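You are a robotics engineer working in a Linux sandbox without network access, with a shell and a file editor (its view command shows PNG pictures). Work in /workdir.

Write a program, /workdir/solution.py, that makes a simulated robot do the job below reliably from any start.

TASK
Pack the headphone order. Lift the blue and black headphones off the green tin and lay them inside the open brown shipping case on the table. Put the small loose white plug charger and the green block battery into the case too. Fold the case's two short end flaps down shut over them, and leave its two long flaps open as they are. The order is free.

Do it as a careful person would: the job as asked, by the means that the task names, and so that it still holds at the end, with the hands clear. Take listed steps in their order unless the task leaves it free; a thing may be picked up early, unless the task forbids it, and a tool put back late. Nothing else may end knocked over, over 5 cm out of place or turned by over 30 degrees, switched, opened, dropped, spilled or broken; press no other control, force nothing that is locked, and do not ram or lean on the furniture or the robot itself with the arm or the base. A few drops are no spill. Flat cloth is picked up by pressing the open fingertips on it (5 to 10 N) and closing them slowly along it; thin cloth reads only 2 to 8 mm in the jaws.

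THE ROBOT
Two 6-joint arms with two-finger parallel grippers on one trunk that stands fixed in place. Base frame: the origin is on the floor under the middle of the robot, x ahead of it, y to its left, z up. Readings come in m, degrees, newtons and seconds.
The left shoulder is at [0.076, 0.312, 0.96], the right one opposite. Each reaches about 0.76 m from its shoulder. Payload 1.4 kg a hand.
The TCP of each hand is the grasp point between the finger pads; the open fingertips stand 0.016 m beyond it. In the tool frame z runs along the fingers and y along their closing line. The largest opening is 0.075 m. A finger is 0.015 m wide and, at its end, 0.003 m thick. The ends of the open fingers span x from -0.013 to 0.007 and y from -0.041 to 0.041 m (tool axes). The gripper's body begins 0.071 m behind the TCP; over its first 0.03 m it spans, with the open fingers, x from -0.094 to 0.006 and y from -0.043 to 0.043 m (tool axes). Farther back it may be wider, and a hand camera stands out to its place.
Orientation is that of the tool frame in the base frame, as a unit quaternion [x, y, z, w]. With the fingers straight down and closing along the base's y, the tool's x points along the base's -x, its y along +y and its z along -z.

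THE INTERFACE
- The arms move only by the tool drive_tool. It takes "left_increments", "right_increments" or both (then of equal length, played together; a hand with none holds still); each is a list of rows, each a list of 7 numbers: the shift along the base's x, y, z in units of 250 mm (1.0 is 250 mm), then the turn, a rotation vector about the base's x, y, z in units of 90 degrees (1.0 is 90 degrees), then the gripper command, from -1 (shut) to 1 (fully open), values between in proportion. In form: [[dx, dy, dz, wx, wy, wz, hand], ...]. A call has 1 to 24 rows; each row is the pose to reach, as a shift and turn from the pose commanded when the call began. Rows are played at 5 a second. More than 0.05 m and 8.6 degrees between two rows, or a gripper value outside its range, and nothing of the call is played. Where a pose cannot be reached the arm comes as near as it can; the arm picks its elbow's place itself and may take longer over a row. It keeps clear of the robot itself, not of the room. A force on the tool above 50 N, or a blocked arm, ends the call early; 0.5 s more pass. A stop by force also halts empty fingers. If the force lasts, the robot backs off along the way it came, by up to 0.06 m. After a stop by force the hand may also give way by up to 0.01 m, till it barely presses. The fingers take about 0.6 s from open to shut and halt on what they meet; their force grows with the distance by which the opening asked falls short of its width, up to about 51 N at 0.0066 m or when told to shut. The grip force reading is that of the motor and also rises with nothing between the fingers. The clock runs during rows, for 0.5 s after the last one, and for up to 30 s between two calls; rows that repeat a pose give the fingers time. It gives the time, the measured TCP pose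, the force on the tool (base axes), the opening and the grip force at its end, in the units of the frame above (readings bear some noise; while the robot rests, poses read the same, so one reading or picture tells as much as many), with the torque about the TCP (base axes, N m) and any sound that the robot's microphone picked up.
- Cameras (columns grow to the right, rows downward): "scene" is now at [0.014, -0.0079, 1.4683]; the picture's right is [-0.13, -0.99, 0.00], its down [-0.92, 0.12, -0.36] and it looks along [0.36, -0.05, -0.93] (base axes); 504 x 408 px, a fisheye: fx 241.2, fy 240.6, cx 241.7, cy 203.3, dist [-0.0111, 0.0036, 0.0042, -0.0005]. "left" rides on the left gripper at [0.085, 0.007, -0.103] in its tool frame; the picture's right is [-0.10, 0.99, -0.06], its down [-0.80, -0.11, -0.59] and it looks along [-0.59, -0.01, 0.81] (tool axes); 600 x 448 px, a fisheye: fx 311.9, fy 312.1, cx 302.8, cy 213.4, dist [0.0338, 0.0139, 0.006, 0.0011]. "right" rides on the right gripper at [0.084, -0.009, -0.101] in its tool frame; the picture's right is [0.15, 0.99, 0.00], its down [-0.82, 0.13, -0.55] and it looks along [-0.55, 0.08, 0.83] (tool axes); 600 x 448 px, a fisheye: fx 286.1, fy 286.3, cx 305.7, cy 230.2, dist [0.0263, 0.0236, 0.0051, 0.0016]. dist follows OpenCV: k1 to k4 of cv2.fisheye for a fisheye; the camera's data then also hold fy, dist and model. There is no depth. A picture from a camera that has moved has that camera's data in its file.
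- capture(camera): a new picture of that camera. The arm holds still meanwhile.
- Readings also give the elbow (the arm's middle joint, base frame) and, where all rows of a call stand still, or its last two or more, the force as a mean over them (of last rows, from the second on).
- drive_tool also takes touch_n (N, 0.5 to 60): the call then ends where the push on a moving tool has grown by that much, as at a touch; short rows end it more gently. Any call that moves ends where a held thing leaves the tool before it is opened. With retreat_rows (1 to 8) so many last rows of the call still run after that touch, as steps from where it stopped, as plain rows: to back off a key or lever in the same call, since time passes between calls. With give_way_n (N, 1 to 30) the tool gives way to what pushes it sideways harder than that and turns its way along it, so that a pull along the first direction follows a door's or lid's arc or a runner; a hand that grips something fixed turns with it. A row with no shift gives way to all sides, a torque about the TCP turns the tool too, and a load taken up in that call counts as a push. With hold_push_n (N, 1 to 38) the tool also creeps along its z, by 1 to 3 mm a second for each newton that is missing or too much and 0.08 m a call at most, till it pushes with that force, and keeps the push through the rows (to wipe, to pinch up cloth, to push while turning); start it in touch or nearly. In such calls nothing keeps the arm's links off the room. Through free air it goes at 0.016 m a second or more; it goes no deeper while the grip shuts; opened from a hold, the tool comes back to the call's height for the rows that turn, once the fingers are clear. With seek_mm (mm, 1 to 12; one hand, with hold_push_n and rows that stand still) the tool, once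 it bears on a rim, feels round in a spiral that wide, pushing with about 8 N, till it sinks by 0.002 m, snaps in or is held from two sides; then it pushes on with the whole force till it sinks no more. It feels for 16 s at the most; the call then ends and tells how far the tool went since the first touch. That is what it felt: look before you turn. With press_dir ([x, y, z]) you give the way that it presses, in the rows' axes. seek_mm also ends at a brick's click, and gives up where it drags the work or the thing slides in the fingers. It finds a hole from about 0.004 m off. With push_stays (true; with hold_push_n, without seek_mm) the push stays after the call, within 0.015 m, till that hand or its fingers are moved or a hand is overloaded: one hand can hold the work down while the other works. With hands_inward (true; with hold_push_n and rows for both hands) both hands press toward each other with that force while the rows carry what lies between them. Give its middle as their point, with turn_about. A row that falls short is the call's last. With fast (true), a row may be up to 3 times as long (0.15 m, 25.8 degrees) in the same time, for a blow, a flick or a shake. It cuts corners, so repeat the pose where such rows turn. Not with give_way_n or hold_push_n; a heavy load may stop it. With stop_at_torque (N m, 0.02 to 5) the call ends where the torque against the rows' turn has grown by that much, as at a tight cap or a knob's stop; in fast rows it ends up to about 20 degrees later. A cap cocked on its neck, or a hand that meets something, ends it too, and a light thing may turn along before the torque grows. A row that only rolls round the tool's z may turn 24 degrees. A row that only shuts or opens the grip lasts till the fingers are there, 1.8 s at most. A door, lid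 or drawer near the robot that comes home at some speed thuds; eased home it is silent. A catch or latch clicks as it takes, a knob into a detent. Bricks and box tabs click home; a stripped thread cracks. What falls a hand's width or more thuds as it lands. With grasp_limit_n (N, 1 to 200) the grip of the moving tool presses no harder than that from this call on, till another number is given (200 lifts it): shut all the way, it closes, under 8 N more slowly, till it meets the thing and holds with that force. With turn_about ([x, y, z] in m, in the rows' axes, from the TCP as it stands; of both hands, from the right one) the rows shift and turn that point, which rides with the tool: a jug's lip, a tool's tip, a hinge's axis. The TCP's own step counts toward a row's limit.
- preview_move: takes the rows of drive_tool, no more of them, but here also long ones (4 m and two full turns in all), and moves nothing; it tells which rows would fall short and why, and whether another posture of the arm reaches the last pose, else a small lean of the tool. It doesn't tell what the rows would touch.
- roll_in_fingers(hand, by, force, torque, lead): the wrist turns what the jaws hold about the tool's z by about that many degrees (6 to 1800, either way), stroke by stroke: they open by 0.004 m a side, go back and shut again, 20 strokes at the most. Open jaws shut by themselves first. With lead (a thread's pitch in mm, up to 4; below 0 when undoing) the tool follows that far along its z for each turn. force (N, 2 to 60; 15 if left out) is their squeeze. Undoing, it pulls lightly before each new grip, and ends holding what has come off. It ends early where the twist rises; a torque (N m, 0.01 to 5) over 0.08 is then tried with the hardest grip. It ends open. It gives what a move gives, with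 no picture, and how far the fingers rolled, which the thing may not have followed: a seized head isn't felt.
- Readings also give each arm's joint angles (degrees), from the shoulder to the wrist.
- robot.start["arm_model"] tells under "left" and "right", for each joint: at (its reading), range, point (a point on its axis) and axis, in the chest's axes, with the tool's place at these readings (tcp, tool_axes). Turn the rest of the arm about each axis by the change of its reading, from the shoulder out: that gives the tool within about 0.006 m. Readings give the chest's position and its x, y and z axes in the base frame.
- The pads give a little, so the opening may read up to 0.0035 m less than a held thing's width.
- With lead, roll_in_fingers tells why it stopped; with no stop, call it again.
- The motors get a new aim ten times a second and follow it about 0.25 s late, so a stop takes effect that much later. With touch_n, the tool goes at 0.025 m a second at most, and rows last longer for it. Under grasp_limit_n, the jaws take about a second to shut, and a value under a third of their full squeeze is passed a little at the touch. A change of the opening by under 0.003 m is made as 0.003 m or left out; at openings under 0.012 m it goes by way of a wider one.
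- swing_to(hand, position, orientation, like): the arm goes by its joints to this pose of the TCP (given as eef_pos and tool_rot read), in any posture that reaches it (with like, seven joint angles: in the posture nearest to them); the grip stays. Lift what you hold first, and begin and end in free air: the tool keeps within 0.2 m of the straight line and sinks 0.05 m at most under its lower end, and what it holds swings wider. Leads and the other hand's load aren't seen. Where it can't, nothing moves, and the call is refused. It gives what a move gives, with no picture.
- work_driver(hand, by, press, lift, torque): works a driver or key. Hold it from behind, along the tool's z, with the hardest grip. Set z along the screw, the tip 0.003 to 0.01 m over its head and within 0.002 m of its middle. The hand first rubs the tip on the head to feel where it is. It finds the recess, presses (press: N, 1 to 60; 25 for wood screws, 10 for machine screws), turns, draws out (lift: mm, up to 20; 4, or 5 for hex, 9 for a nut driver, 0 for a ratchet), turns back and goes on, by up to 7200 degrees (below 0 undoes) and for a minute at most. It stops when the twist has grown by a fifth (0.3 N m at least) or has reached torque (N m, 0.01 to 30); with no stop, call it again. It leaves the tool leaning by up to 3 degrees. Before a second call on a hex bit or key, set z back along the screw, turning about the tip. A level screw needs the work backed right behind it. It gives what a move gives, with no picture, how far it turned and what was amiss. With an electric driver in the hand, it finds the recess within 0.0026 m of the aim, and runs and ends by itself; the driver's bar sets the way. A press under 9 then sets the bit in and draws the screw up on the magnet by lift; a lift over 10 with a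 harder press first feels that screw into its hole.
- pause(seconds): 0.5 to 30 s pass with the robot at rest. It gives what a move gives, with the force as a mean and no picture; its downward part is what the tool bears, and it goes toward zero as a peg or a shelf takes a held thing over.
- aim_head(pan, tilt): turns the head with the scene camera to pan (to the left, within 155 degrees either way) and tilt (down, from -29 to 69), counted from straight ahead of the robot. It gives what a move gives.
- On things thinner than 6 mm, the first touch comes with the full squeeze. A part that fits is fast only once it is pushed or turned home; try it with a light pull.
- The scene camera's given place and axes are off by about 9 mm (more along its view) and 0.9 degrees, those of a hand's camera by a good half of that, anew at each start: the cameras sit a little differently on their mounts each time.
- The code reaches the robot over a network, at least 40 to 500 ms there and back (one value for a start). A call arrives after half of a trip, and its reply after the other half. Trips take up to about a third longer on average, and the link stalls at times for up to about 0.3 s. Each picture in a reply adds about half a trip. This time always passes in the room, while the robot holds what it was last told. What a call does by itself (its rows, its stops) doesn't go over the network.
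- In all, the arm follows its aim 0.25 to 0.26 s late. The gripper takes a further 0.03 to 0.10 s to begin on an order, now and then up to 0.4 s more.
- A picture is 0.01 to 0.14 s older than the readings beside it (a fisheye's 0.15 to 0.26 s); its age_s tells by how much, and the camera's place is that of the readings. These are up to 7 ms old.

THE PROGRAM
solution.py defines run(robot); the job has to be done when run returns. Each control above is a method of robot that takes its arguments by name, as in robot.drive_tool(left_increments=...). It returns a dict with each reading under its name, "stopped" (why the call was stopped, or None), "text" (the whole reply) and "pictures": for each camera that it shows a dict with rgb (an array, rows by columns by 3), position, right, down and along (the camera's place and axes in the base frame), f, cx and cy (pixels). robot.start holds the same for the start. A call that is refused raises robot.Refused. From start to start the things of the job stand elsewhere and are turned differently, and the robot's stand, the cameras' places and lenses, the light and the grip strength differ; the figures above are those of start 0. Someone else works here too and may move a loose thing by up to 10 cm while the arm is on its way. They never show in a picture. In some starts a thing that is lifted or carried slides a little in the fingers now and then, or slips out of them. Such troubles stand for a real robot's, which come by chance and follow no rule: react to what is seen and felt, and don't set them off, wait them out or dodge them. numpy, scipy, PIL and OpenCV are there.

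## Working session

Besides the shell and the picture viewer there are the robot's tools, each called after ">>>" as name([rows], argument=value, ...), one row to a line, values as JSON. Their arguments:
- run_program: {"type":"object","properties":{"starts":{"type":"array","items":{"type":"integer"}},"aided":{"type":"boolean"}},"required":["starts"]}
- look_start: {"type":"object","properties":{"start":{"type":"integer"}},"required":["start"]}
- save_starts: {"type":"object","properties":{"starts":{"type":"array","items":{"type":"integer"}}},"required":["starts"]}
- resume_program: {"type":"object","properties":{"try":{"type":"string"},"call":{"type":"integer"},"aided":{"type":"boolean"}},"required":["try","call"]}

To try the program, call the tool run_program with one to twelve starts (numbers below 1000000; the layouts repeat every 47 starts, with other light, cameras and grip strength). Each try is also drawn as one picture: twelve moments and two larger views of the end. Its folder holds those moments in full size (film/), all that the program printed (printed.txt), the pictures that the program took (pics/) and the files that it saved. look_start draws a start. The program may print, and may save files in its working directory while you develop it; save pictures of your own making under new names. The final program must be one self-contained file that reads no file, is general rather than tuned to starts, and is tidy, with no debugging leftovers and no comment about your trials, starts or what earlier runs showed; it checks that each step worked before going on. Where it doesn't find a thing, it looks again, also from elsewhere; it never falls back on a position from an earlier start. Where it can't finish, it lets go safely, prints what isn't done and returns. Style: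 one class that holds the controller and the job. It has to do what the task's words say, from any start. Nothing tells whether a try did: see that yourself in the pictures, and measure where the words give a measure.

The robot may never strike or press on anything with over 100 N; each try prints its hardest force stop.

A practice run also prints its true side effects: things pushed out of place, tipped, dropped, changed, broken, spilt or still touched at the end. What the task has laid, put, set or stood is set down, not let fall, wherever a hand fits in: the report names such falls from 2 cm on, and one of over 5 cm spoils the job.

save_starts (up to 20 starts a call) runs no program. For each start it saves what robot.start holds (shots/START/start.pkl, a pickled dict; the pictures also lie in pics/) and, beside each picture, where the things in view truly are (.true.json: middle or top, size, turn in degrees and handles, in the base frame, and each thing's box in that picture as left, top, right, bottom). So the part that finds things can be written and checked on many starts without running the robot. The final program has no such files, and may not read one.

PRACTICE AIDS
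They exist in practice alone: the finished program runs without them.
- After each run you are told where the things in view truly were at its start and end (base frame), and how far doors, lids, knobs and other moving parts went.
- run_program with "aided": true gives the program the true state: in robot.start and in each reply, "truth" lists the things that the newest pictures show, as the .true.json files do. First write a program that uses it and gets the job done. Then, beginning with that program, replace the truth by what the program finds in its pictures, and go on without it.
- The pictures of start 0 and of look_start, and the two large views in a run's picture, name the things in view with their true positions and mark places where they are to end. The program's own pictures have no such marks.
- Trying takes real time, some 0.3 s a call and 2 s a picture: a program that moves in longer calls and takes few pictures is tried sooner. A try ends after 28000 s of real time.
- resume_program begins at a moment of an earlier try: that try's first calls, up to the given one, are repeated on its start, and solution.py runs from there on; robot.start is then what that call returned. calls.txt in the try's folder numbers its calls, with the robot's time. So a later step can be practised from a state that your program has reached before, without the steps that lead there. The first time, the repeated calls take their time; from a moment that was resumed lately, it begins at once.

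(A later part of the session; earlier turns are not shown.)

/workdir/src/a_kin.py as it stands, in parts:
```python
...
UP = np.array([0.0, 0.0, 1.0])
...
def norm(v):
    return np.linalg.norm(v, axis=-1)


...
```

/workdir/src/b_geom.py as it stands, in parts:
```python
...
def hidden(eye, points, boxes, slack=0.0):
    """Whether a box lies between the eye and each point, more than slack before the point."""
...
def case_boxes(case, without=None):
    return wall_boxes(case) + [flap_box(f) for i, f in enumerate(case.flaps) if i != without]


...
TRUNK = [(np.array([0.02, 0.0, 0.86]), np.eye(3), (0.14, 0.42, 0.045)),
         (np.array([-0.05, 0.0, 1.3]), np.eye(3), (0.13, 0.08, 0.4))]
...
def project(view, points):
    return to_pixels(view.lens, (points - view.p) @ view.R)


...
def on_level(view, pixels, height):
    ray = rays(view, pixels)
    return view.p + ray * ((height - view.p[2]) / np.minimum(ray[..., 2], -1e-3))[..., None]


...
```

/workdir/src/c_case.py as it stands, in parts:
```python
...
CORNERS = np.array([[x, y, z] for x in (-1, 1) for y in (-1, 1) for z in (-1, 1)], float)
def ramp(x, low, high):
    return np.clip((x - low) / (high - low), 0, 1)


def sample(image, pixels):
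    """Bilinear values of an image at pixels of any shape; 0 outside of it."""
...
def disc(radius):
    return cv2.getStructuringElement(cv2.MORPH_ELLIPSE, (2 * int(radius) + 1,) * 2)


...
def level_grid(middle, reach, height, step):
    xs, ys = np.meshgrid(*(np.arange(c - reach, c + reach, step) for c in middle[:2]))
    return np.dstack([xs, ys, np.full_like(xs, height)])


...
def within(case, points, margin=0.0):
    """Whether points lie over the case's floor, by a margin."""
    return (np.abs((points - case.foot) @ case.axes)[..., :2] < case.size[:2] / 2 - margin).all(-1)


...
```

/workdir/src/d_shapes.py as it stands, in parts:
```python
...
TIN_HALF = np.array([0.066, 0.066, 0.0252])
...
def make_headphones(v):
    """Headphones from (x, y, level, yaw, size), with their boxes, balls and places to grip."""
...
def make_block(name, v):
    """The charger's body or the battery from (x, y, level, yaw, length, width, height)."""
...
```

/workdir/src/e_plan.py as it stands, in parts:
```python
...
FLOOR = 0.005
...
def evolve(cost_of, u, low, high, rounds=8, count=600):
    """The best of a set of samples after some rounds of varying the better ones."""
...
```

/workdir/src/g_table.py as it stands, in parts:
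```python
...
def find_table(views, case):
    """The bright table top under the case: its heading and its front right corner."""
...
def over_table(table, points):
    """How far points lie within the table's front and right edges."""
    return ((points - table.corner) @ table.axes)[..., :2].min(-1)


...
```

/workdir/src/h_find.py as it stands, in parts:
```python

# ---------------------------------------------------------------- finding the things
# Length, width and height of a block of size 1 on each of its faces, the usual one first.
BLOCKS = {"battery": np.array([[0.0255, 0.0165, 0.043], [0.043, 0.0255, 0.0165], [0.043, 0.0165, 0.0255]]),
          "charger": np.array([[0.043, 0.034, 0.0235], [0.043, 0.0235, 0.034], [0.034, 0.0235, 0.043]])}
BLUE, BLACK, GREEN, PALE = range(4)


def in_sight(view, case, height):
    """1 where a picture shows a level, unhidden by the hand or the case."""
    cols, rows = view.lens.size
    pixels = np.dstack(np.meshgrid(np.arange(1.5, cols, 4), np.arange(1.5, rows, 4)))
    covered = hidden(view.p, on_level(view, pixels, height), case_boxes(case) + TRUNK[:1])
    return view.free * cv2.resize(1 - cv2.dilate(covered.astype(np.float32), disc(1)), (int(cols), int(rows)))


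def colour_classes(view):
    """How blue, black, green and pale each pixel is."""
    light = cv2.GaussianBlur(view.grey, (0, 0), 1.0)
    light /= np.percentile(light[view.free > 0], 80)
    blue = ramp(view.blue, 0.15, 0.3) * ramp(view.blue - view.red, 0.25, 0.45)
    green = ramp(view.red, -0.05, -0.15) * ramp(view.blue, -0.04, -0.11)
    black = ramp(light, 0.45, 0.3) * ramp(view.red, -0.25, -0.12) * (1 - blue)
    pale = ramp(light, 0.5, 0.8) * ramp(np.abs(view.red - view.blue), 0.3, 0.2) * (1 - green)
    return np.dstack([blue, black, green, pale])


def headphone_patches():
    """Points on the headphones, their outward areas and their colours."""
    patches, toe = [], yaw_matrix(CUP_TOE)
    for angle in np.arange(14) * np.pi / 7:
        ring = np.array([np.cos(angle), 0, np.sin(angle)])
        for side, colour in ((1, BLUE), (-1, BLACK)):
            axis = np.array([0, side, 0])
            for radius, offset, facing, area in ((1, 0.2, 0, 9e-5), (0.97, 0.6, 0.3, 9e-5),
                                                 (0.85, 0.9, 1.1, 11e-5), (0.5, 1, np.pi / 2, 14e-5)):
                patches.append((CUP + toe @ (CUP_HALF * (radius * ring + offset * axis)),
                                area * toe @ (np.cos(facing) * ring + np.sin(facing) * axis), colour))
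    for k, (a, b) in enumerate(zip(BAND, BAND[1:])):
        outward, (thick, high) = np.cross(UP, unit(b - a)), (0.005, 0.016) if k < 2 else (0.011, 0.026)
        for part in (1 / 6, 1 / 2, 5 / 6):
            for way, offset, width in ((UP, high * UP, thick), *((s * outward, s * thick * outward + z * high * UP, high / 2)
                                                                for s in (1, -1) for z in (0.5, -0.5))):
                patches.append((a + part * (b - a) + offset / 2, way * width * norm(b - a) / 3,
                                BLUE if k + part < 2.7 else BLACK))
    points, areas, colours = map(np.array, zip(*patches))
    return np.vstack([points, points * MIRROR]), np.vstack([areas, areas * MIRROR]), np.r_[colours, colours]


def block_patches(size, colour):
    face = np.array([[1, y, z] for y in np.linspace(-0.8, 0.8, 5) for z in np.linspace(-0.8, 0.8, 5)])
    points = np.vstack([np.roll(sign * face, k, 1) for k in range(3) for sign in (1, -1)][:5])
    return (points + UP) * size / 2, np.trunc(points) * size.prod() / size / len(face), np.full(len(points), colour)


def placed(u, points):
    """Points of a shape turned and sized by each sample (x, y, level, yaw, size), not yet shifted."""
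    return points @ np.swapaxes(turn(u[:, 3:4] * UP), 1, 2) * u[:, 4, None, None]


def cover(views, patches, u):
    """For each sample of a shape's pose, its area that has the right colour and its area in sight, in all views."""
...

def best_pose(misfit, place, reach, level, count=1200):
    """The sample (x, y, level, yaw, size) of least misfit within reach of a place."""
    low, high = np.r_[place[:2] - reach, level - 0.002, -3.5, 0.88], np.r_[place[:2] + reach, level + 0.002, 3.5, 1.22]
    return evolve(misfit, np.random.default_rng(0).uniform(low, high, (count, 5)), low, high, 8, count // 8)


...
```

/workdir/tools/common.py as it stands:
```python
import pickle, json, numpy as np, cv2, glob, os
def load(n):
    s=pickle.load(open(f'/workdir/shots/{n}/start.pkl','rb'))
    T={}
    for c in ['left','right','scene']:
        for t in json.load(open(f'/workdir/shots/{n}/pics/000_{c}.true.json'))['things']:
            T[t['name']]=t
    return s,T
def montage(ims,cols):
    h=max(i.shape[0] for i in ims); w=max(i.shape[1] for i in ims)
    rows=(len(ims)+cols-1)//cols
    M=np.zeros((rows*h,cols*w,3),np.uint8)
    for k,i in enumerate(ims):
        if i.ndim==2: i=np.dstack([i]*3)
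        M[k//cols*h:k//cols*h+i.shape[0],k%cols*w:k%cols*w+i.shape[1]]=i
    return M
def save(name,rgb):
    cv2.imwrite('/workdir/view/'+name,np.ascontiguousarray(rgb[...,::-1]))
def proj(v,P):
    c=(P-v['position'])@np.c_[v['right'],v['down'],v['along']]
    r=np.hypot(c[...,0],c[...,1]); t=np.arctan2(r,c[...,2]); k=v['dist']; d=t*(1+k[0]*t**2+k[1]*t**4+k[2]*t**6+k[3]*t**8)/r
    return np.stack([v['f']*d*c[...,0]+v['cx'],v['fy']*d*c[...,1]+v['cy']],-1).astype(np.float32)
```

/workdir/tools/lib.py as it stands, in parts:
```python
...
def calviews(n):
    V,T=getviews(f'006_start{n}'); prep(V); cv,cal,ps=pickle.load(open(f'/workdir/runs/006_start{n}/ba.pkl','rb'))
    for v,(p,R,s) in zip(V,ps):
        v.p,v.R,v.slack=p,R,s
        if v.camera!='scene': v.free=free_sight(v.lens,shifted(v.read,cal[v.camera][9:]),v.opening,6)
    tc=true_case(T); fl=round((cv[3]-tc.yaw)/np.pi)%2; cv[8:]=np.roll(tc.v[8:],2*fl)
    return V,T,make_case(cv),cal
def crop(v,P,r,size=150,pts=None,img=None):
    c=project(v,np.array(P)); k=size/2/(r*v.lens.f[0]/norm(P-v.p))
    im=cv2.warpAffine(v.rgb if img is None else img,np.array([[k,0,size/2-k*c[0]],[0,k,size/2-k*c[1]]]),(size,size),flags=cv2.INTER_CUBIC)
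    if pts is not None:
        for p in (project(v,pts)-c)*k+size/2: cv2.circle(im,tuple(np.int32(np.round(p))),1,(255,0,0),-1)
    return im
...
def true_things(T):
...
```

View /workdir/view/a.png

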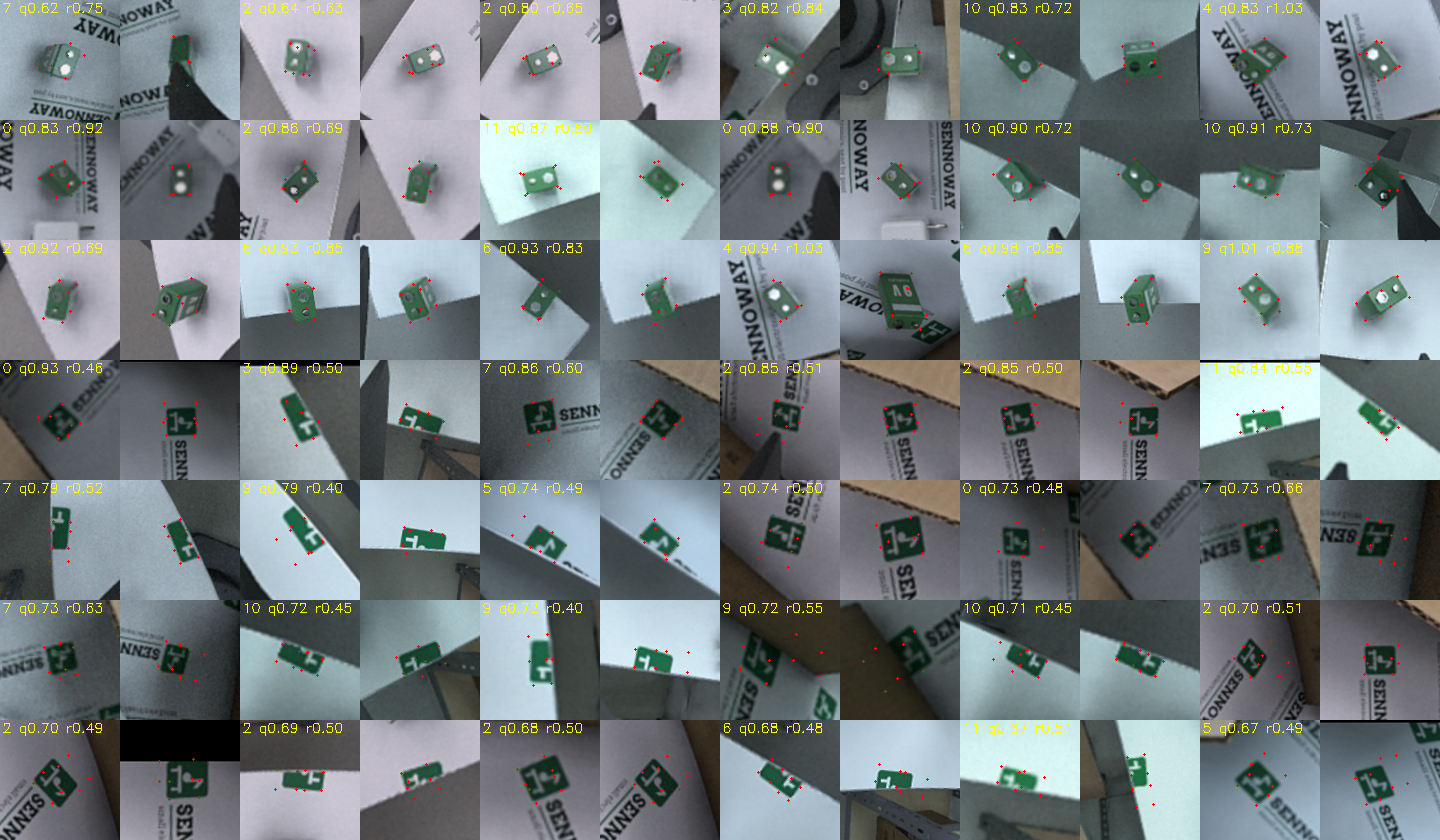

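```bash
cd /workdir && python - <<'E'
s=open('src/h_find.py').read()
a=s.index('def headphone_patches'); b=s.index('def best_pose')
mid=s[a:b].replace('def block_patches(size, colour):\n','def block_patches(size, colour):\n')
s='''

# ---------------------------------------------------------------- finding the things
# Length, width and height of a block of size 1 on each of its faces, the usual one first.
BLOCKS = {"battery": np.array([[0.0255, 0.0165, 0.043], [0.043, 0.0255, 0.0165], [0.043, 0.0165, 0.0255]]),
          "charger": np.array([[0.043, 0.035, 0.0245], [0.043, 0.0245, 0.035], [0.035, 0.0245, 0.043]])}
EXTENT = {"battery": np.array([0.02, 0.02, 0.02]), "charger": np.array([0.025, 0.025, 0.012]),
          "headphones": np.array([0.07, 0.07, 0.03])}
BLUE, BLACK, GREEN, LIME = range(4)
SURE, FAIR = 0.55, 0.3


def in_sight(view, case):
    """1 where a picture shows what lies on the table or in the case, unhidden by the hand or by cardboard."""
    cols, rows = view.lens.size
    pixels = np.dstack(np.meshgrid(np.arange(1.5, cols, 4), np.arange(1.5, rows, 4)))
    covered = hidden(view.p, on_level(view, pixels, case.table + 0.04), case_boxes(case) + TRUNK[:1])
    return view.free * cv2.resize(1 - cv2.dilate(covered.astype(np.float32), disc(1)), (int(cols), int(rows)))


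def classify(view, case):
    """Adds to a view its colour classes and its tones: brightness, tint, paleness and busyness.

    Lime is a green that is yellower than that of the print on the table.
    """
    light = cv2.GaussianBlur(np.log(view.grey), (0, 0), 0.8)
    share = np.exp(light - np.percentile(light[view.free > 0], 80))
    blue = ramp(view.blue, 0.15, 0.3) * ramp(view.blue - view.red, 0.25, 0.45)
    green = ramp(view.red, -0.05, -0.15) * ramp(view.blue, -0.04, -0.11)
    black = ramp(share, 0.45, 0.3) * ramp(view.red, -0.25, -0.12) * (1 - blue)
    pale = ramp(share, 0.35, 0.6) * ramp(np.abs(view.red - view.blue), 0.3, 0.2) * (1 - green)
    hue = np.divide(*(cv2.GaussianBlur(green * part, (0, 0), 2) - 1e-6 for part in (view.blue, view.red)))
    printed = np.clip(np.percentile(np.r_[hue[green * view.free > 0.9], 0.5], 40), 0.42, 0.6)
    view.classes = np.float32(np.dstack([blue, black, green, green * ramp(hue - printed, 0.03, 0.17)]))
    view.tones = np.float32(np.dstack([light, cv2.GaussianBlur(view.red - view.blue, (0, 0), 1.5), pale,
                                       cv2.GaussianBlur(np.hypot(*np.gradient(light)), (0, 0), 1.5)]))
    view.sight = in_sight(view, case)
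    return view


def shown(view, place, extent):
    """The share of a space round a place that a view shows."""
    return sample(view.sight, project(view, place + np.vstack([CORNERS, CORNERS / 2]) * extent)).mean()


'''+mid+'''def best_pose(misfit, limits, count=1200):
    """The sample (x, y, level, yaw, size) of least misfit within limits, and that misfit."""
    return evolve(misfit, np.random.default_rng(0).uniform(*limits, (count, 5)), *limits, 8, count // 8)


def fit_patches(views, patches, limits, count=1200):
    """The pose of a coloured shape that suits the views best, and the share of it that has the right colour."""
    def misfit(u):
        right, seen = cover(views, patches, u)
        return 0.45 * seen - right

    best = best_pose(misfit, limits, count)[0]
    right, seen = cover(views, patches, best[None])
    return best, right[0] / (seen[0] + 20)


def fit_headphones(views, limits, on_tin):
    points, areas, colours = headphone_patches()
    lift = on_tin * 2 * TIN_HALF[2]
    u, quality = fit_patches(views, (points + lift * UP, areas, colours), limits, 2400)
    return make_headphones(u + [0, 0, lift * u[4], 0, 0]), u, quality


def fit_battery(views, limits, size, on_print):
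    """The battery by its green, which must not go on round it."""
    patches = block_patches(size, GREEN)
    u, quality = fit_patches(views, patches, limits)
    right, seen = cover(views, patches, np.array([u, u * [1, 1, 1, 1, 1.8] - [0, 0, 0.4 * size[2], 0, 0]]))
    quality -= 0.7 * (right[1] - right[0]) / (seen[1] - seen[0] + 20)
    quality *= 1 - 0.6 * on_print * (1 - cover(views, block_patches(size, LIME), u[None])[0][0] / (right[0] + 1))
    return make_block("battery", np.r_[u[:4], u[4] * size]), u, quality


def charger_likeness(view, size, u):
    """For each sample of a pose, how much a view shows an even, pale top with darker edges, own tint and prongs."""
    along = np.linspace(-0.72, 0.72, 6)
    rim = np.vstack([np.c_[np.full(6, sign), along][:, ::order] for order in (1, -1) for sign in (1, -1)])
    foot, outward = (placed(u, np.c_[points, np.zeros(24)]) for points in (rim * size[:2] / 2, np.trunc(rim)))
    foot += u[:, None, :3]
    top = foot + u[:, 4, None, None] * size[2] * UP
    outline = np.where(((view.p - foot) * outward).sum(2, keepdims=True) > 0, foot, top)
    pins = [[size[0] / 2 + x, y, size[2] / 2] for y in (-0.009, 0.009, -0.019, 0.019) for x in (0.008, 0.011, 0.014)]

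    def at(points):
        pixels = project(view, points)
        light, tint, pale, busy = np.moveaxis(sample(view.tones, pixels), -1, 0)
        return Rec(light=light, tint=tint, pale=pale, busy=busy, seen=sample(view.sight, pixels))

    def by_side(values):
        return np.sort((values * core.seen).reshape(-1, 4, 6).mean(2))

    core, inner, outer = (at(top + offset * outward) for offset in (-0.009, -0.0045, 0.0005))
    rind, around = at(outline - 0.004 * outward), at(outline + 0.004 * outward)
    prongs = at(placed(u, np.array(pins)) + u[:, None, :3])
    edges = by_side(np.tanh((inner.light - outer.light) / 0.05) * outer.seen)
    warmer = np.tanh((np.minimum(rind.tint, core.tint + 0.005) - around.tint) / 0.015) * np.maximum(around.pale, 0.5)
    tinted = by_side(np.where(around.tint - core.tint > 0.15, 1.0, warmer) * around.seen)
    uneven = by_side(np.minimum(np.abs(core.light - inner.light) / 0.12, 1) + 1 - core.pale)
    busy = (np.tanh(prongs.busy / 0.04) * prongs.seen).reshape(-1, 4, 3).mean(2)
    return (edges @ [0.2, 0.2, 0.12, 0.08] + tinted @ [0.14, 0.16, 0.16, 0.1] - 0.6 * uneven.mean(1)
            + 0.08 * (busy[:, :2].min(1) - busy[:, 2:].mean(1)))


def fit_charger(views, limits, size):
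    u, misfit = best_pose(lambda x: -np.mean([charger_likeness(view, size, x) for view in views], 0), limits)
    return make_block("charger", np.r_[u[:4], u[4] * size]), u, -misfit


def fit_thing(name, views, case, stance, guess, freedom):
    """A thing in one of its stances, within some freedom of a guess of (x, y, level, yaw, size)."""
    limits, outside = np.array([guess - freedom, guess + freedom]), not within(case, guess[:3])
    if name == "headphones":
        thing, u, quality = fit_headphones(views, limits, outside and stance == 0)
    elif name == "battery":
        thing, u, quality = fit_battery(views, limits, BLOCKS[name][stance], outside)
    else:
        thing, u, quality = fit_charger(views, limits, BLOCKS[name][stance])
    close = sum(norm(view.p - thing.middle) < 0.47 for view in views)
    return Rec(**vars(thing), u=u, stance=stance, quality=quality, close=close)


def thing_cue(name, view, pixels, step):
    """How much the pixels of a level grid look like a thing's middle."""
    if name != "charger":
        colours, spread = ([1, 0, 0, 0], 0.04) if name == "headphones" else ([0, 0, 0.25, 0.75], 0.006)
        return cv2.GaussianBlur(sample(view.classes @ np.float32(colours) * view.sight, pixels), (0, 0), spread / step)
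    light, tint, pale, _ = cv2.split(sample(view.tones, pixels))
    seen, slope = sample(view.sight, pixels), np.array(np.gradient(light))
    slope *= seen / (np.hypot(*slope) + 0.02)
    offsets = np.mgrid[-15:16, -15:16] * step
    distance = np.hypot(*offsets) + 1e-9
    band = np.exp(-((distance - 0.02) / 0.005) ** 2)
    inward = sum(cv2.filter2D(s, -1, -o / distance * band / band.sum()) for s, o in zip(slope, offsets))
    plain = cv2.erode(pale * seen, disc(1)) + 1e-4
    near, wide = (cv2.GaussianBlur(tint * plain, (0, 0), s) / cv2.GaussianBlur(plain, (0, 0), s)
                  for s in (0.007 / step, 0.025 / step))
    return (inward + 0.25 * np.tanh((near - wide) / 0.012)) * cv2.erode(pale, disc(0.009 / step))


def sharpness(view, grid, pixels):
    """How well a view shows each point of a level grid."""
    return sample(view.sight, pixels) * np.clip(0.35 * (view.p - grid)[..., 2] / norm(view.p - grid) ** 2, 0, 1) ** 2


def work_area(table, grid):
    return (over_table(table, grid) > -0.01) & ((grid - table.corner) @ table.axes[:, 0] < 0.5)


def likely_places(name, views, case, table):
    """The places in the work area that look most like a thing."""
    step, height, count = (0.006, 0.08, 2) if name == "headphones" else (0.002, 0.023, 5)
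    grid = level_grid(case.foot, 0.6, case.table + height, step)
    total, seen = 0, 0.3
    for view in views:
        pixels = project(view, grid)
        weight = sharpness(view, grid, pixels)
        total, seen = total + weight * thing_cue(name, view, pixels, step), seen + weight
    score = total / seen * work_area(table, grid)
    peak = (score == ndimage.maximum_filter(score, 25)) & (score > max(0.3 * score.max(), 0.004))
    return grid[peak][np.argsort(-score[peak])[:count]]


def find_thing(name, views, case, table):
    """The best fit of a thing anywhere in the work area, to the two newest views of its place."""
    def fit(place, stance):
        seen = [view for view in views if shown(view, place, EXTENT[name]) > 0.7]
        seen = sorted(seen, key=lambda view: norm(view.p - place) < 0.45)[-2:]
        seen = seen or [max(views, key=lambda view: shown(view, place, EXTENT[name]))]
        reach, level = 0.05 if name == "headphones" else 0.015, case.table + FLOOR * within(case, place)
        return fit_thing(name, seen, case, stance, np.r_[place[:2], level, 0, 1.05], [reach, reach, 0.002, 3.5, 0.17])

    found = sorted((fit(place, 0) for place in likely_places(name, views, case, table)), key=lambda t: -t.quality)
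    found += [fit(thing.middle, stance) for thing in found[:2] for stance in (1, 2)[:1 + (name in BLOCKS)]]
    return max(found, key=lambda thing: thing.quality - 0.08 * bool(thing.stance), default=Rec(quality=0, close=0))


def least_seen(views, case, table, near):
    """The middle of the part of the work area that the views show worst, rather near a place than far from it."""
    grid = level_grid(case.foot, 0.6, case.table + 0.02, 0.01)
    wanting = work_area(table, grid) * np.exp(-(norm(grid - near) / 0.4) ** 2)
    for view in views:
        wanting *= 1 - 0.8 * sharpness(view, grid, project(view, grid))
    return grid.reshape(-1, 3)[cv2.GaussianBlur(wanting, (0, 0), 3).argmax()]
'''
open('src/h_find.py','w').write(s)
E
cat > tools/t_find.py <<'E'
from lib import *
def err(a,b):
    if not hasattr(a,'v'): return 'none'
    m=2*np.pi if a.name=='headphones' else np.pi; d=a.v-b.v
    if norm(d[:2])>0.04: return 'MISS q%.2f c%d'%(a.quality,a.close)
    return '%s %d %.2f s%d q%.2f c%d'%((1000*d[:3]).round().astype(int),np.degrees((d[3]+m/2)%m-m/2),(a.v[4]/b.v[4]),a.stance,a.quality,a.close)
for n in range(12):
    V,T,case,cal=calviews(n); th=true_things(T); table=find_table(V[:1],case); t0=time.time()
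    for v in V: classify(v,case)
    sv=[V[0]]+[v for v in V if v.tag=='case']; o=f'{n:2d}'
    for k,tag in (('headphones','headphones'),('battery','block battery'),('charger','plug charger')):
        o+=' || '+' | '.join(err(find_thing(k,w,case,table),th[k]) for w in (sv,sv+[v for v in V if v.tag==tag][:2]))
    print(o,'%.0fs'%(time.time()-t0),flush=True)
E
cd tools && python t_find.py
```

```text
 0 || [ 14  14 -50] -1 1.09 s1 q0.64 c0 | [  9   4 -48] 0 1.12 s1 q0.80 c2 || [ 0 -4  2] 0 0.91 s0 q0.90 c1 | [ 1 -2  1] 0 0.94 s0 q1.02 c2 || [ 0 -2  1] -5 0.93 s0 q0.74 c0 | [-1 -2  0] 1 0.93 s0 q1.10 c2 5s
 1 || MISS q0.49 c0 | MISS q0.30 c2 || [-4 -3  1] 0 1.03 s0 q0.89 c0 | [-5 -1  5] 0 1.00 s0 q0.99 c2 || [-6  1  4] 1 0.97 s0 q0.86 c2 | [-6  1  3] 0 0.97 s0 q0.87 c2 4s
 2 || [-1  0 -1] -1 1.00 s0 q0.61 c0 | MISS q0.73 c1 || [ 1 -4  0] 1 0.93 s0 q0.98 c1 | [0 0 0] -2 0.90 s0 q0.77 c2 || [ 0 -2 -1] 2 0.94 s0 q0.67 c1 | [-1 -1  1] -2 0.97 s0 q0.92 c2 4s
 3 || [ 33  15 -54] 0 1.08 s1 q0.67 c0 | [ 19  11 -54] 0 1.08 s1 q0.63 c2 || [ 6  0 -1] -81 0.80 s0 q0.51 c0 | [1 1 2] 2 0.99 s0 q0.79 c2 || [-1 -3  3] -6 0.96 s1 q0.60 c0 | [1 0 3] -2 0.95 s0 q0.90 c2 5s
 4 || [-3 12  0] 3 0.96 s0 q0.53 c1 | [  3   4 -46] 2 1.13 s1 q0.78 c2 || [1 1 0] 5 0.90 s0 q0.81 c0 | [0 0 1] 3 0.97 s0 q0.88 c1 || MISS q0.40 c1 | [-1  1  0] -1 0.96 s0 q0.75 c2 5s
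 5 || MISS q0.55 c0 | MISS q0.60 c0 || MISS q0.36 c1 | [ 5 -5  3] 1 0.96 s0 q1.03 c2 || MISS q0.42 c1 | [ 5 -1  3] -1 0.94 s0 q1.03 c2 5s
 6 || [12  8 -5] -1 0.91 s0 q0.61 c0 | MISS q0.53 c1 || [-2  1  4] -4 0.94 s0 q0.92 c1 | [-2  3  4] -1 1.04 s0 q0.92 c2 || [-3  3  3] 0 0.93 s0 q0.70 c0 | [-4  4  3] 1 0.96 s0 q1.03 c2 5s
 7 || [ 30  -4 -49] -1 1.09 s1 q0.78 c0 | [-4  2  0] -1 1.01 s0 q0.73 c1 || [ 2 -1  0] 3 0.90 s0 q0.55 c0 | [-1  0  1] 0 0.93 s0 q0.96 c2 || [0 0 0] 0 0.98 s0 q0.50 c0 | [1 1 2] 0 0.98 s0 q0.83 c2 5s
 8 || [-15  14 -46] 1 1.10 s1 q0.68 c0 | [ -6   2 -49] 0 1.15 s1 q0.67 c1 || [-1 -1  2] 0 0.93 s0 q0.91 c0 | [-2  0  0] 0 1.00 s0 q0.97 c2 || MISS q0.46 c0 | [-3 -3  1] 3 1.00 s0 q0.83 c2 5s
 9 || MISS q0.74 c0 | MISS q0.63 c0 || [ 3  1 -2] 0 1.00 s0 q0.91 c1 | [ 6 -1  2] 1 0.88 s0 q0.97 c2 || MISS q0.52 c0 | [ 1  3 -2] 0 0.93 s0 q0.93 c2 5s
10 || [  8 -12  -5] -10 0.82 s0 q0.51 c0 | [ 34  15 -51] -2 1.10 s1 q0.67 c2 || [4 0 5] 0 0.92 s0 q0.69 c0 | [4 2 3] 0 0.93 s0 q0.80 c2 || MISS q0.36 c0 | [2 2 3] -2 0.97 s0 q0.93 c2 5s
11 || [ 22  22 -45] -6 1.04 s1 q0.59 c0 | [  9   3 -44] 0 1.13 s1 q0.79 c2 || [0 2 2] 0 1.00 s0 q0.92 c0 | [0 2 3] 0 1.04 s0 q0.83 c2 || MISS q0.62 c0 | [0 3 2] 0 0.90 s0 q0.90 c2 4s
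```

```bash
cd /workdir && cat > tools/t_hp2.py <<'E'
from lib import *
ims=[]
for n in range(12):
    V,T,case,cal=calviews(n); th=true_things(T); table=find_table(V[:1],case); t=th['headphones']
    for v in V: classify(v,case)
    sv=[V[0]]+[v for v in V if v.tag=='case']; hv=[v for v in V if v.tag=='headphones'][:2]; w=sv+hv
    P=likely_places('headphones',w,case,table)
    print(n,(1000*(P-t.middle)[:,:2]).round().tolist(),[round(float(shown(v,P[0],EXTENT['headphones'])),2) for v in w])
    f=find_thing('headphones',w,case,table)
    for v in hv:
        Pp,A,C=headphone_patches(); u=f.v[None]; Pp=placed(u,Pp)[0]+f.v[:3]; A=placed(u,A)[0]
        ims.append(crop(v,t.middle,0.16,250,Pp[((v.p-Pp)*A).sum(1)>0],img=np.uint8(v.rgb*(0.5+0.5*v.sight[...,None]))))
save('a.png',montage(ims,6))
E
cd tools && python t_hp2.py
```

```text
0 [[-8.0, -74.0], [-56.0, 58.0]] [0.35, 0.47, 0.29, 0.0, 0.0, 0.03, 0.0, 0.38, 0.5]
1 [[-63.0, -56.0], [-27.0, 88.0]] [0.87, 0.5, 0.06, 0.0, 0.0, 0.0, 0.0, 0.75, 1.0]
2 [[-45.0, -56.0], [-27.0, 70.0]] [0.75, 0.75, 0.19, 0.29, 0.57, 0.14, 0.0, 0.7, 0.5]
3 [[-16.0, -83.0], [-58.0, 73.0]] [0.35, 0.88, 0.0, 0.0, 0.02, 0.0, 0.0, 0.75, 0.85]
4 [[-59.0, 56.0], [-23.0, -88.0]] [1.0, 0.88, 0.75, 0.81, 0.0, 0.48, 0.0, 1.0, 0.94]
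5 [[-19.0, 71.0], [-13.0, -85.0]] [1.0, 0.12, 0.5, 0.0, 0.88, 0.0, 0.0, 0.75, 0.88]
6 [[-68.0, -56.0], [-26.0, 76.0]] [0.39, 0.06, 0.24, 0.06, 0.15, 0.0, 0.02, 0.57, 0.57]
7 [[24.0, 72.0], [-54.0, -36.0]] [0.81, 0.97, 0.63, 0.0, 0.0, 0.59, 0.49, 0.72, 0.92]
8 [[25.0, -70.0], [-77.0, 14.0]] [1.0, 0.98, 0.69, 0.19, 0.0, 0.0, 0.06, 0.88, 0.62]
9 [[-39.0, 76.0], [27.0, -74.0]] [0.64, 0.75, 0.38, 0.0, 0.06, 0.16, 0.0, 1.0, 1.0]
10 [[-36.0, -68.0], [-36.0, 94.0]] [0.88, 0.0, 0.8, 0.0, 0.58, 0.0, 0.0, 1.0, 1.0]
11 [[-59.0, -41.0]] [0.75, 0.81, 0.57, 0.26, 0.0, 0.25, 0.0, 0.75, 1.0]
```

View /workdir/view/a.png

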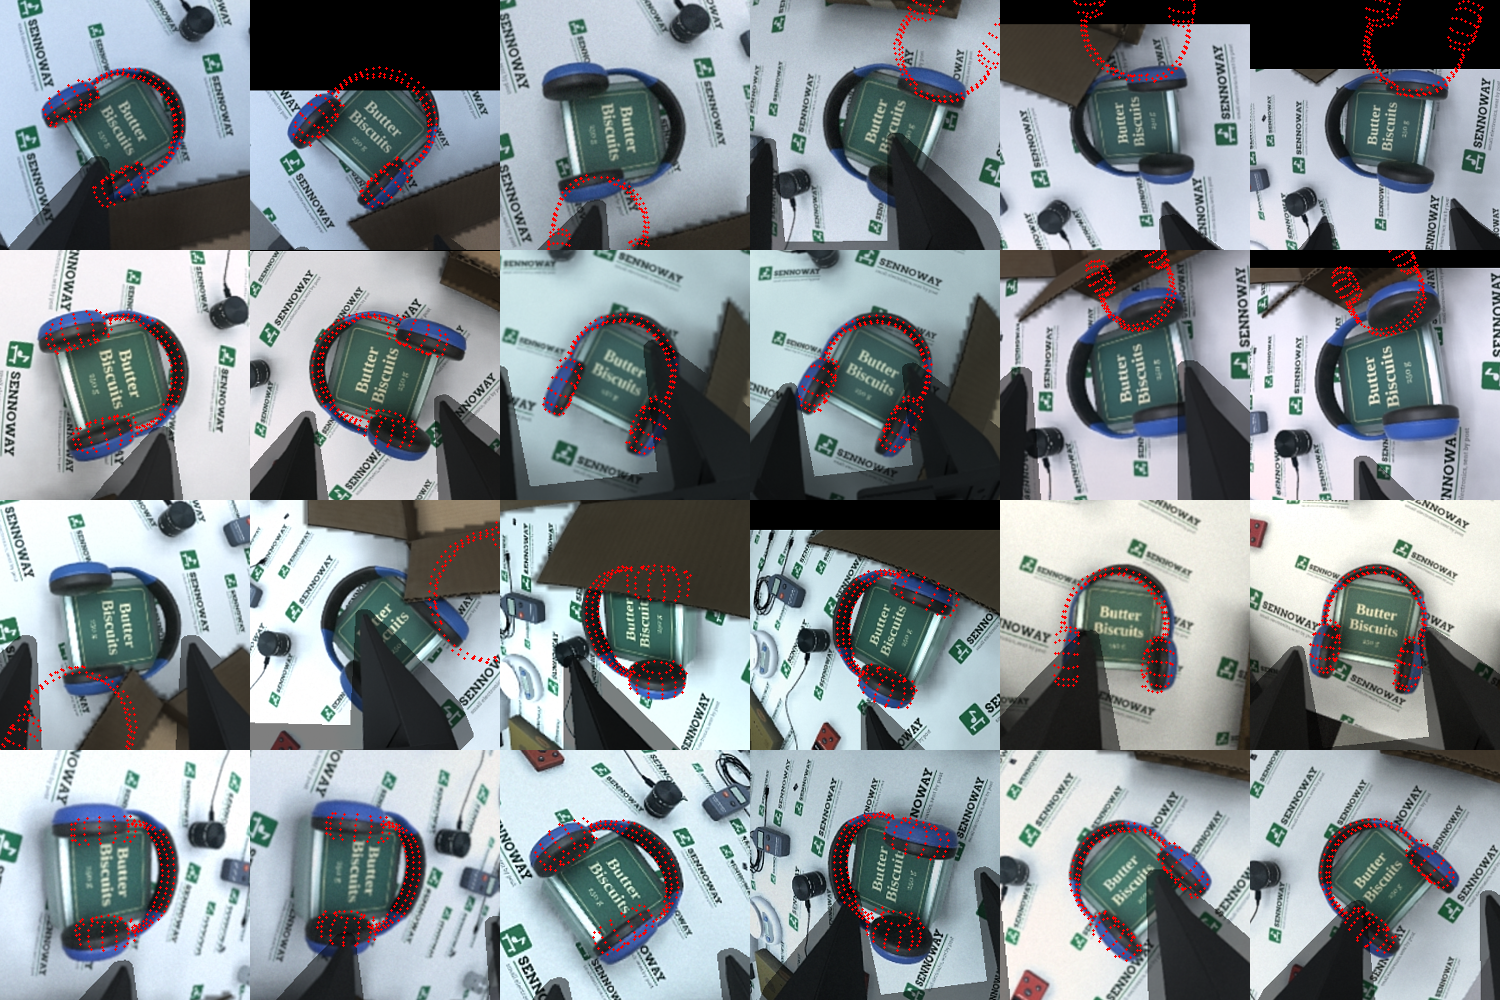

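```bash
cd /workdir && python - <<'E'
s=open('src/h_find.py').read()
a=s.index('def fit_headphones'); b=s.index('def fit_battery')
s=s[:a]+'''def fit_headphones(views, limits, on_tin):
    """The headphones by their blue and black, and by whether the green of their tin shows within them."""
    points, areas, colours = headphone_patches()
    lift = on_tin * 2 * TIN_HALF[2]
    u, quality = fit_patches(views, (points + lift * UP, areas, colours), limits, 2400)
    green, seen = cover(views, block_patches(np.array([0.06, 0.06, 0.001]), GREEN), u[None] + [0, 0, lift, 0, 0])
    quality -= 0.3 * abs(on_tin - ramp(green[0] / (seen[0] + 1), 0.15, 0.35))
    return make_headphones(u + [0, 0, lift * u[4], 0, 0]), u, quality


'''+s[b:]
a=s.index('def thing_cue'); b=s.index('    light, tint, pale, _ = cv2.split')
s=s[:a]+'''def ring_kernel(radius, width):
    """Weights along a ring, and the directions to its middle."""
    offsets = np.mgrid[-20:21, -20:21]
    distance = np.hypot(*offsets) + 1e-9
    weights = np.exp(-((distance - radius) / width) ** 2)
    return weights / weights.sum(), -offsets / distance


def thing_cue(name, view, pixels, step):
    """How much the pixels of a level grid look like a thing's middle."""
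    blue, _, green, lime = cv2.split(sample(view.classes * view.sight[..., None], pixels))
    if name == "headphones":
        return cv2.filter2D(blue, -1, ring_kernel(0.078 / step, 0.02 / step)[0])
    if name == "battery":
        return cv2.GaussianBlur(0.25 * green + 0.75 * lime, (0, 0), 0.006 / step)
'''+s[b:]
a=s.index('    offsets = np.mgrid[-15:16'); b=s.index('    plain = cv2.erode')
s=s[:a]+'''    ring, directions = ring_kernel(0.02 / step, 0.005 / step)
    inward = sum(cv2.filter2D(part, -1, ring * direction) for part, direction in zip(slope, directions))
'''+s[b:]
s=s.replace('''    close = sum(norm(view.p - thing.middle) < 0.47 for view in views)
    return Rec(**vars(thing), u=u, stance=stance, quality=quality, close=close)''','''    shares = np.array([shown(view, thing.middle, EXTENT[name]) for view in views])
    close = sum(norm(view.p - thing.middle) < 0.47 and share > 0.6 for view, share in zip(views, shares))
    return Rec(**vars(thing), u=u, stance=stance, quality=quality * (0.6 + 0.4 * shares.max()), close=close)''')
s=s.replace("if shown(view, place, EXTENT[name]) > 0.7]","if shown(view, place, EXTENT[name]) > 0.6]")
open('src/h_find.py','w').write(s)
s=open('tools/t_find.py').read()
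s=s.replace("('charger','plug charger')):","('charger','plug charger'))[:int(sys.argv[1])]:")
open('tools/t_find.py','w').write(s)
E
cd tools && python t_find.py 1
```

```text
 0 || [4 0 2] 0 0.99 s0 q0.65 c0 | [4 0 1] 0 0.99 s0 q0.77 c2 2s
 1 || [-1 -3  0] -2 0.97 s0 q0.48 c0 | [-1 -2  3] 0 0.98 s0 q0.79 c2 2s
 2 || [-2  3 -1] 0 0.98 s0 q0.57 c0 | [ 16   2 -49] 0 1.15 s1 q0.63 c2 2s
 3 || [3 2 0] 0 0.99 s0 q0.73 c0 | [2 1 0] 0 1.00 s0 q0.76 c2 2s
 4 || [ -9  14 -48] 0 1.10 s1 q0.55 c1 | [  3   4 -47] 2 1.12 s1 q0.73 c2 2s
 5 || [ 5 -2  2] 0 0.98 s0 q0.59 c1 | [ 6 -3  1] 0 0.99 s0 q0.75 c2 2s
 6 || [ 1 -1  0] -3 0.97 s0 q0.46 c0 | [2 1 2] 0 0.98 s0 q0.84 c2 2s
 7 || [-3  1  2] -2 1.00 s0 q0.70 c0 | [ 3  0 -1] 0 1.00 s0 q0.75 c2 2s
 8 || [-2  2  0] 0 0.98 s0 q0.66 c1 | [-1  5 -1] 0 0.99 s0 q0.80 c2 2s
 9 || [ 8 -2 -2] -2 0.98 s0 q0.66 c0 | [ 4 -1  1] 0 0.98 s0 q0.77 c2 2s
10 || MISS q0.39 c0 | [1 3 3] 1 1.00 s0 q0.79 c2 2s
11 || [2 0 2] -2 0.97 s0 q0.62 c0 | [0 2 4] 0 0.99 s0 q0.82 c2 2s
```

```bash
cd /workdir && python - <<'E'
s=open('src/h_find.py').read()
old=s[s.index("    green, seen = cover(views, block_patches(np.array([0.06"):s.index("    return make_headphones(u + [0, 0, lift")]
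new='''    within_ring = level_grid(u, 0.03, u[2] + lift, 0.004)
    green = [sample(ramp(view.red, -0.05, -0.13) * view.sight, project(view, within_ring)).mean() for view in views]
    quality -= 0.3 * abs(on_tin - ramp(max(green), 0.2, 0.4))
'''
s=s.replace(old,new)
open('src/h_find.py','w').write(s)
E
cd tools && python t_find.py 1; cd ..; head -c 2500 runs/007_start33/log.txt; python - <<'E'
import pickle
s=pickle.load(open('/workdir/shots/0/start.pkl','rb')); print(list(s)); print(s['text'][:1500])
E
```

```text
 0 || [4 0 2] 0 0.99 s0 q0.65 c0 | [4 0 1] 0 0.99 s0 q0.77 c2 3s
 1 || [-1 -3  0] -2 0.97 s0 q0.48 c0 | [-1 -2  3] 0 0.98 s0 q0.79 c2 2s
 2 || [-2  3 -1] 0 0.98 s0 q0.57 c0 | [-1  1  1] 0 1.00 s0 q0.78 c2 2s
 3 || [3 2 0] 0 0.99 s0 q0.73 c0 | [2 1 0] 0 1.00 s0 q0.76 c2 2s
 4 || [0 4 0] 0 0.98 s0 q0.63 c1 | [2 4 1] 1 1.00 s0 q0.79 c2 2s
 5 || [ 5 -2  2] 0 0.98 s0 q0.59 c1 | [ 6 -3  1] 0 0.99 s0 q0.75 c2 2s
 6 || [ 1 -1  0] -3 0.97 s0 q0.40 c0 | [2 1 2] 0 0.98 s0 q0.84 c2 2s
 7 || [-3  1  2] -2 1.00 s0 q0.70 c0 | [ 3  0 -1] 0 1.00 s0 q0.75 c2 2s
 8 || [-2  2  0] 0 0.98 s0 q0.66 c1 | [-1  5 -1] 0 0.99 s0 q0.80 c2 2s
 9 || [ 8 -2 -2] -2 0.98 s0 q0.66 c0 | [ 4 -1  1] 0 0.98 s0 q0.77 c2 2s
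10 || MISS q0.43 c0 | [1 3 3] 1 1.00 s0 q0.79 c2 2s
11 || [2 0 2] -2 0.97 s0 q0.62 c0 | [0 2 4] 0 0.99 s0 q0.82 c2 2s
> rise left
   #1 left 24 t 5.6 [0.1416, 0.459, 1.1822] F [0.0, 0.4, 2.7] open 0.0749 0.0  
   #2 left 2 t 6.7 [0.1036, 0.4601, 1.1866] F [1.3, 0.4, 0.0] open 0.0749 0.0  
> rise right
   #3 right 24 t 12.1 [0.2317, -0.4649, 1.1836] F [2.1, 0.5, 2.5] open 0.0749 0.1  
   #4 right 6 t 13.8 [0.1033, -0.4599, 1.1871] F [0.9, 0.6, 2.8] open 0.0749 0.0  
> survey
> overview 0 52
> photograph scene
   #7 capture scene
< overview {camera=scene} 0.0s
> look_at left [0.467 0.053 0.91 ] 0.550
> travel left [-0.377 -0.413  1.455  1.194  0.314  1.545]
   #8 left 24 t 22.3 [0.2893, 0.3815, 1.161] F [0.1, 0.7, -0.4] open 0.0749 0.0  
   #9 left 7 t 24.3 [0.3407, 0.2882, 1.2359] F [-1.9, 1.7, -5.9] open 0.0749 0.0  
> photograph left
   #11 capture left
< look_at {camera=left} 0.1s
> look_at left [0.547 0.057 0.793] 0.420
> travel left [-0.414  0.384  1.022  1.354 -0.159 -1.785]
   #12 left 24 t 31.1 [0.4115, 0.0973, 1.1207] F [3.0, -1.0, 3.1] open 0.0749 0.0  
   #13 left 6 t 32.9 [0.4494, 0.0572, 1.1004] F [-5.9, 3.2, -5.0] open 0.0749 0.0  
> photograph left
   #15 capture left
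< look_at {camera=left} 0.1s
> look_at left [0.547 0.055 0.783] 0.350
> travel left [-0.362  0.554  1.206  1.01  -0.047  1.693]
   #16 left 24 t 39.9 [0.5079, 0.1455, 0.9948] F [-1.5, 0.0, 0.1] open 0.0749 0.1  
   #17 left 7 t 41.8 [0.5533, 0.1479, 0.9842] F [0.4, -0.9, 2.1] open 0.0749 0.0  
> photograph left
   #19 capture left
< look_at {camera=left} 0.1s
> look_at right [0.543 0.056 0.785] 0.550
> back_off left
> travel left [ 1.309 -0.611  1.484  1.431  0.     0.   ]
   #20 left 24 t 48.8 [0.1982, 0.5147, 1.1843] F [1.0, 1.7, 3.9] open 0.0749 0.1  
   #21 left 6 t 50.5 [0.1082, 0.4729, 1.1978] F [-1.4, 0.5, 2.1] open 0.0749 0.1  
> travel right [ 0.567  0.272  1.16   1.074 -0.436 -1.756]
   #22 right 24 t 55.9 [0.3688, -0.3762, 1.256] F [0.9, -1.9, 1.0] open 0.0749 0.0  
   #23 right 8 t 58.0 [0.4999, -0.1517, 1.148] F [0.5, -0.3, 1.0] open 0.0749 0.1  
> photograph right
   #25 capture right
< look_at {camera=right} 0.1s
> look_at right [0.545 0.056 0.783] 0.420
> travel right [0.611 0.418 1.476 0.77  0.487 1.633]
   #26 right 24 t 65.1 [0.3996, 0.0179, 1.0103] F [-2.9, -2.8, -0.5] open 0.0749 0.1  
   #27 right 8 t 67.2 [0.387, 0.068, 1.0136] F [2.6, -0.9, 2.2] open 0.0749 0.1  
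> photograph right
   #29 capture right
< look_at {camera=right} 0.1s
> look_at right [0.545 0.055 0.782] 0.350
> travel right [ 0.867  0.463  1.468  0.861 -0.632 -1.874]
   #30 right 24 t 74.4 [0.446, -0.0018, ['stopped', 'text', 't', 'left_eef_pos', 'left_tool_rot', 'left_contact_force', 'left_wrist_torque', 'left_opening', 'left_grasp_force', 'left_joint angles', 'left_elbow', 'right_eef_pos', 'right_tool_rot', 'right_contact_force', 'right_wrist_torque', 'right_opening', 'right_grasp_force', 'right_joint angles', 'right_elbow', 'chest position', 'chest axes', 'head pan, tilt', 'pictures', 'arm_model']
t: 0.0
left_eef_pos: [0.2534, 0.4697, 1.0288]
left_tool_rot: [-0.002, 1.0, 0.005, -0.002]
left_contact_force: [0.3, 0.0, 0.3]
left_wrist_torque: [-0.01, -0.03, 0.05]
left_opening: 0.0749
left_grasp_force: 0.1
left_joint angles: [-35.3, 5.0, 0.0, 88.3, 86.5, 90.6, -35.1]
left_elbow: [0.095, 0.3251, 1.2231]
right_eef_pos: [0.3978, -0.3022, 0.8844]
right_tool_rot: [-0.001, 1.0, -0.003, 0.003]
right_contact_force: [-0.6, -0.7, 0.8]
right_wrist_torque: [0.03, -0.01, 0.03]
right_opening: 0.0749
right_grasp_force: 0.0
right_joint angles: [-0.2, 26.7, 0.0, 93.4, 59.6, 90.3, -0.3]
right_elbow: [0.1979, -0.2999, 1.1959]
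chest position: [0.0002, 0.0, 0.9599]
chest axes: [[1.0, 0.0, 0.0], [0.0, 1.0, 0.0], [0.0, 0.0, 1.0]]
head pan, tilt: [-7.5, 68.8]
```

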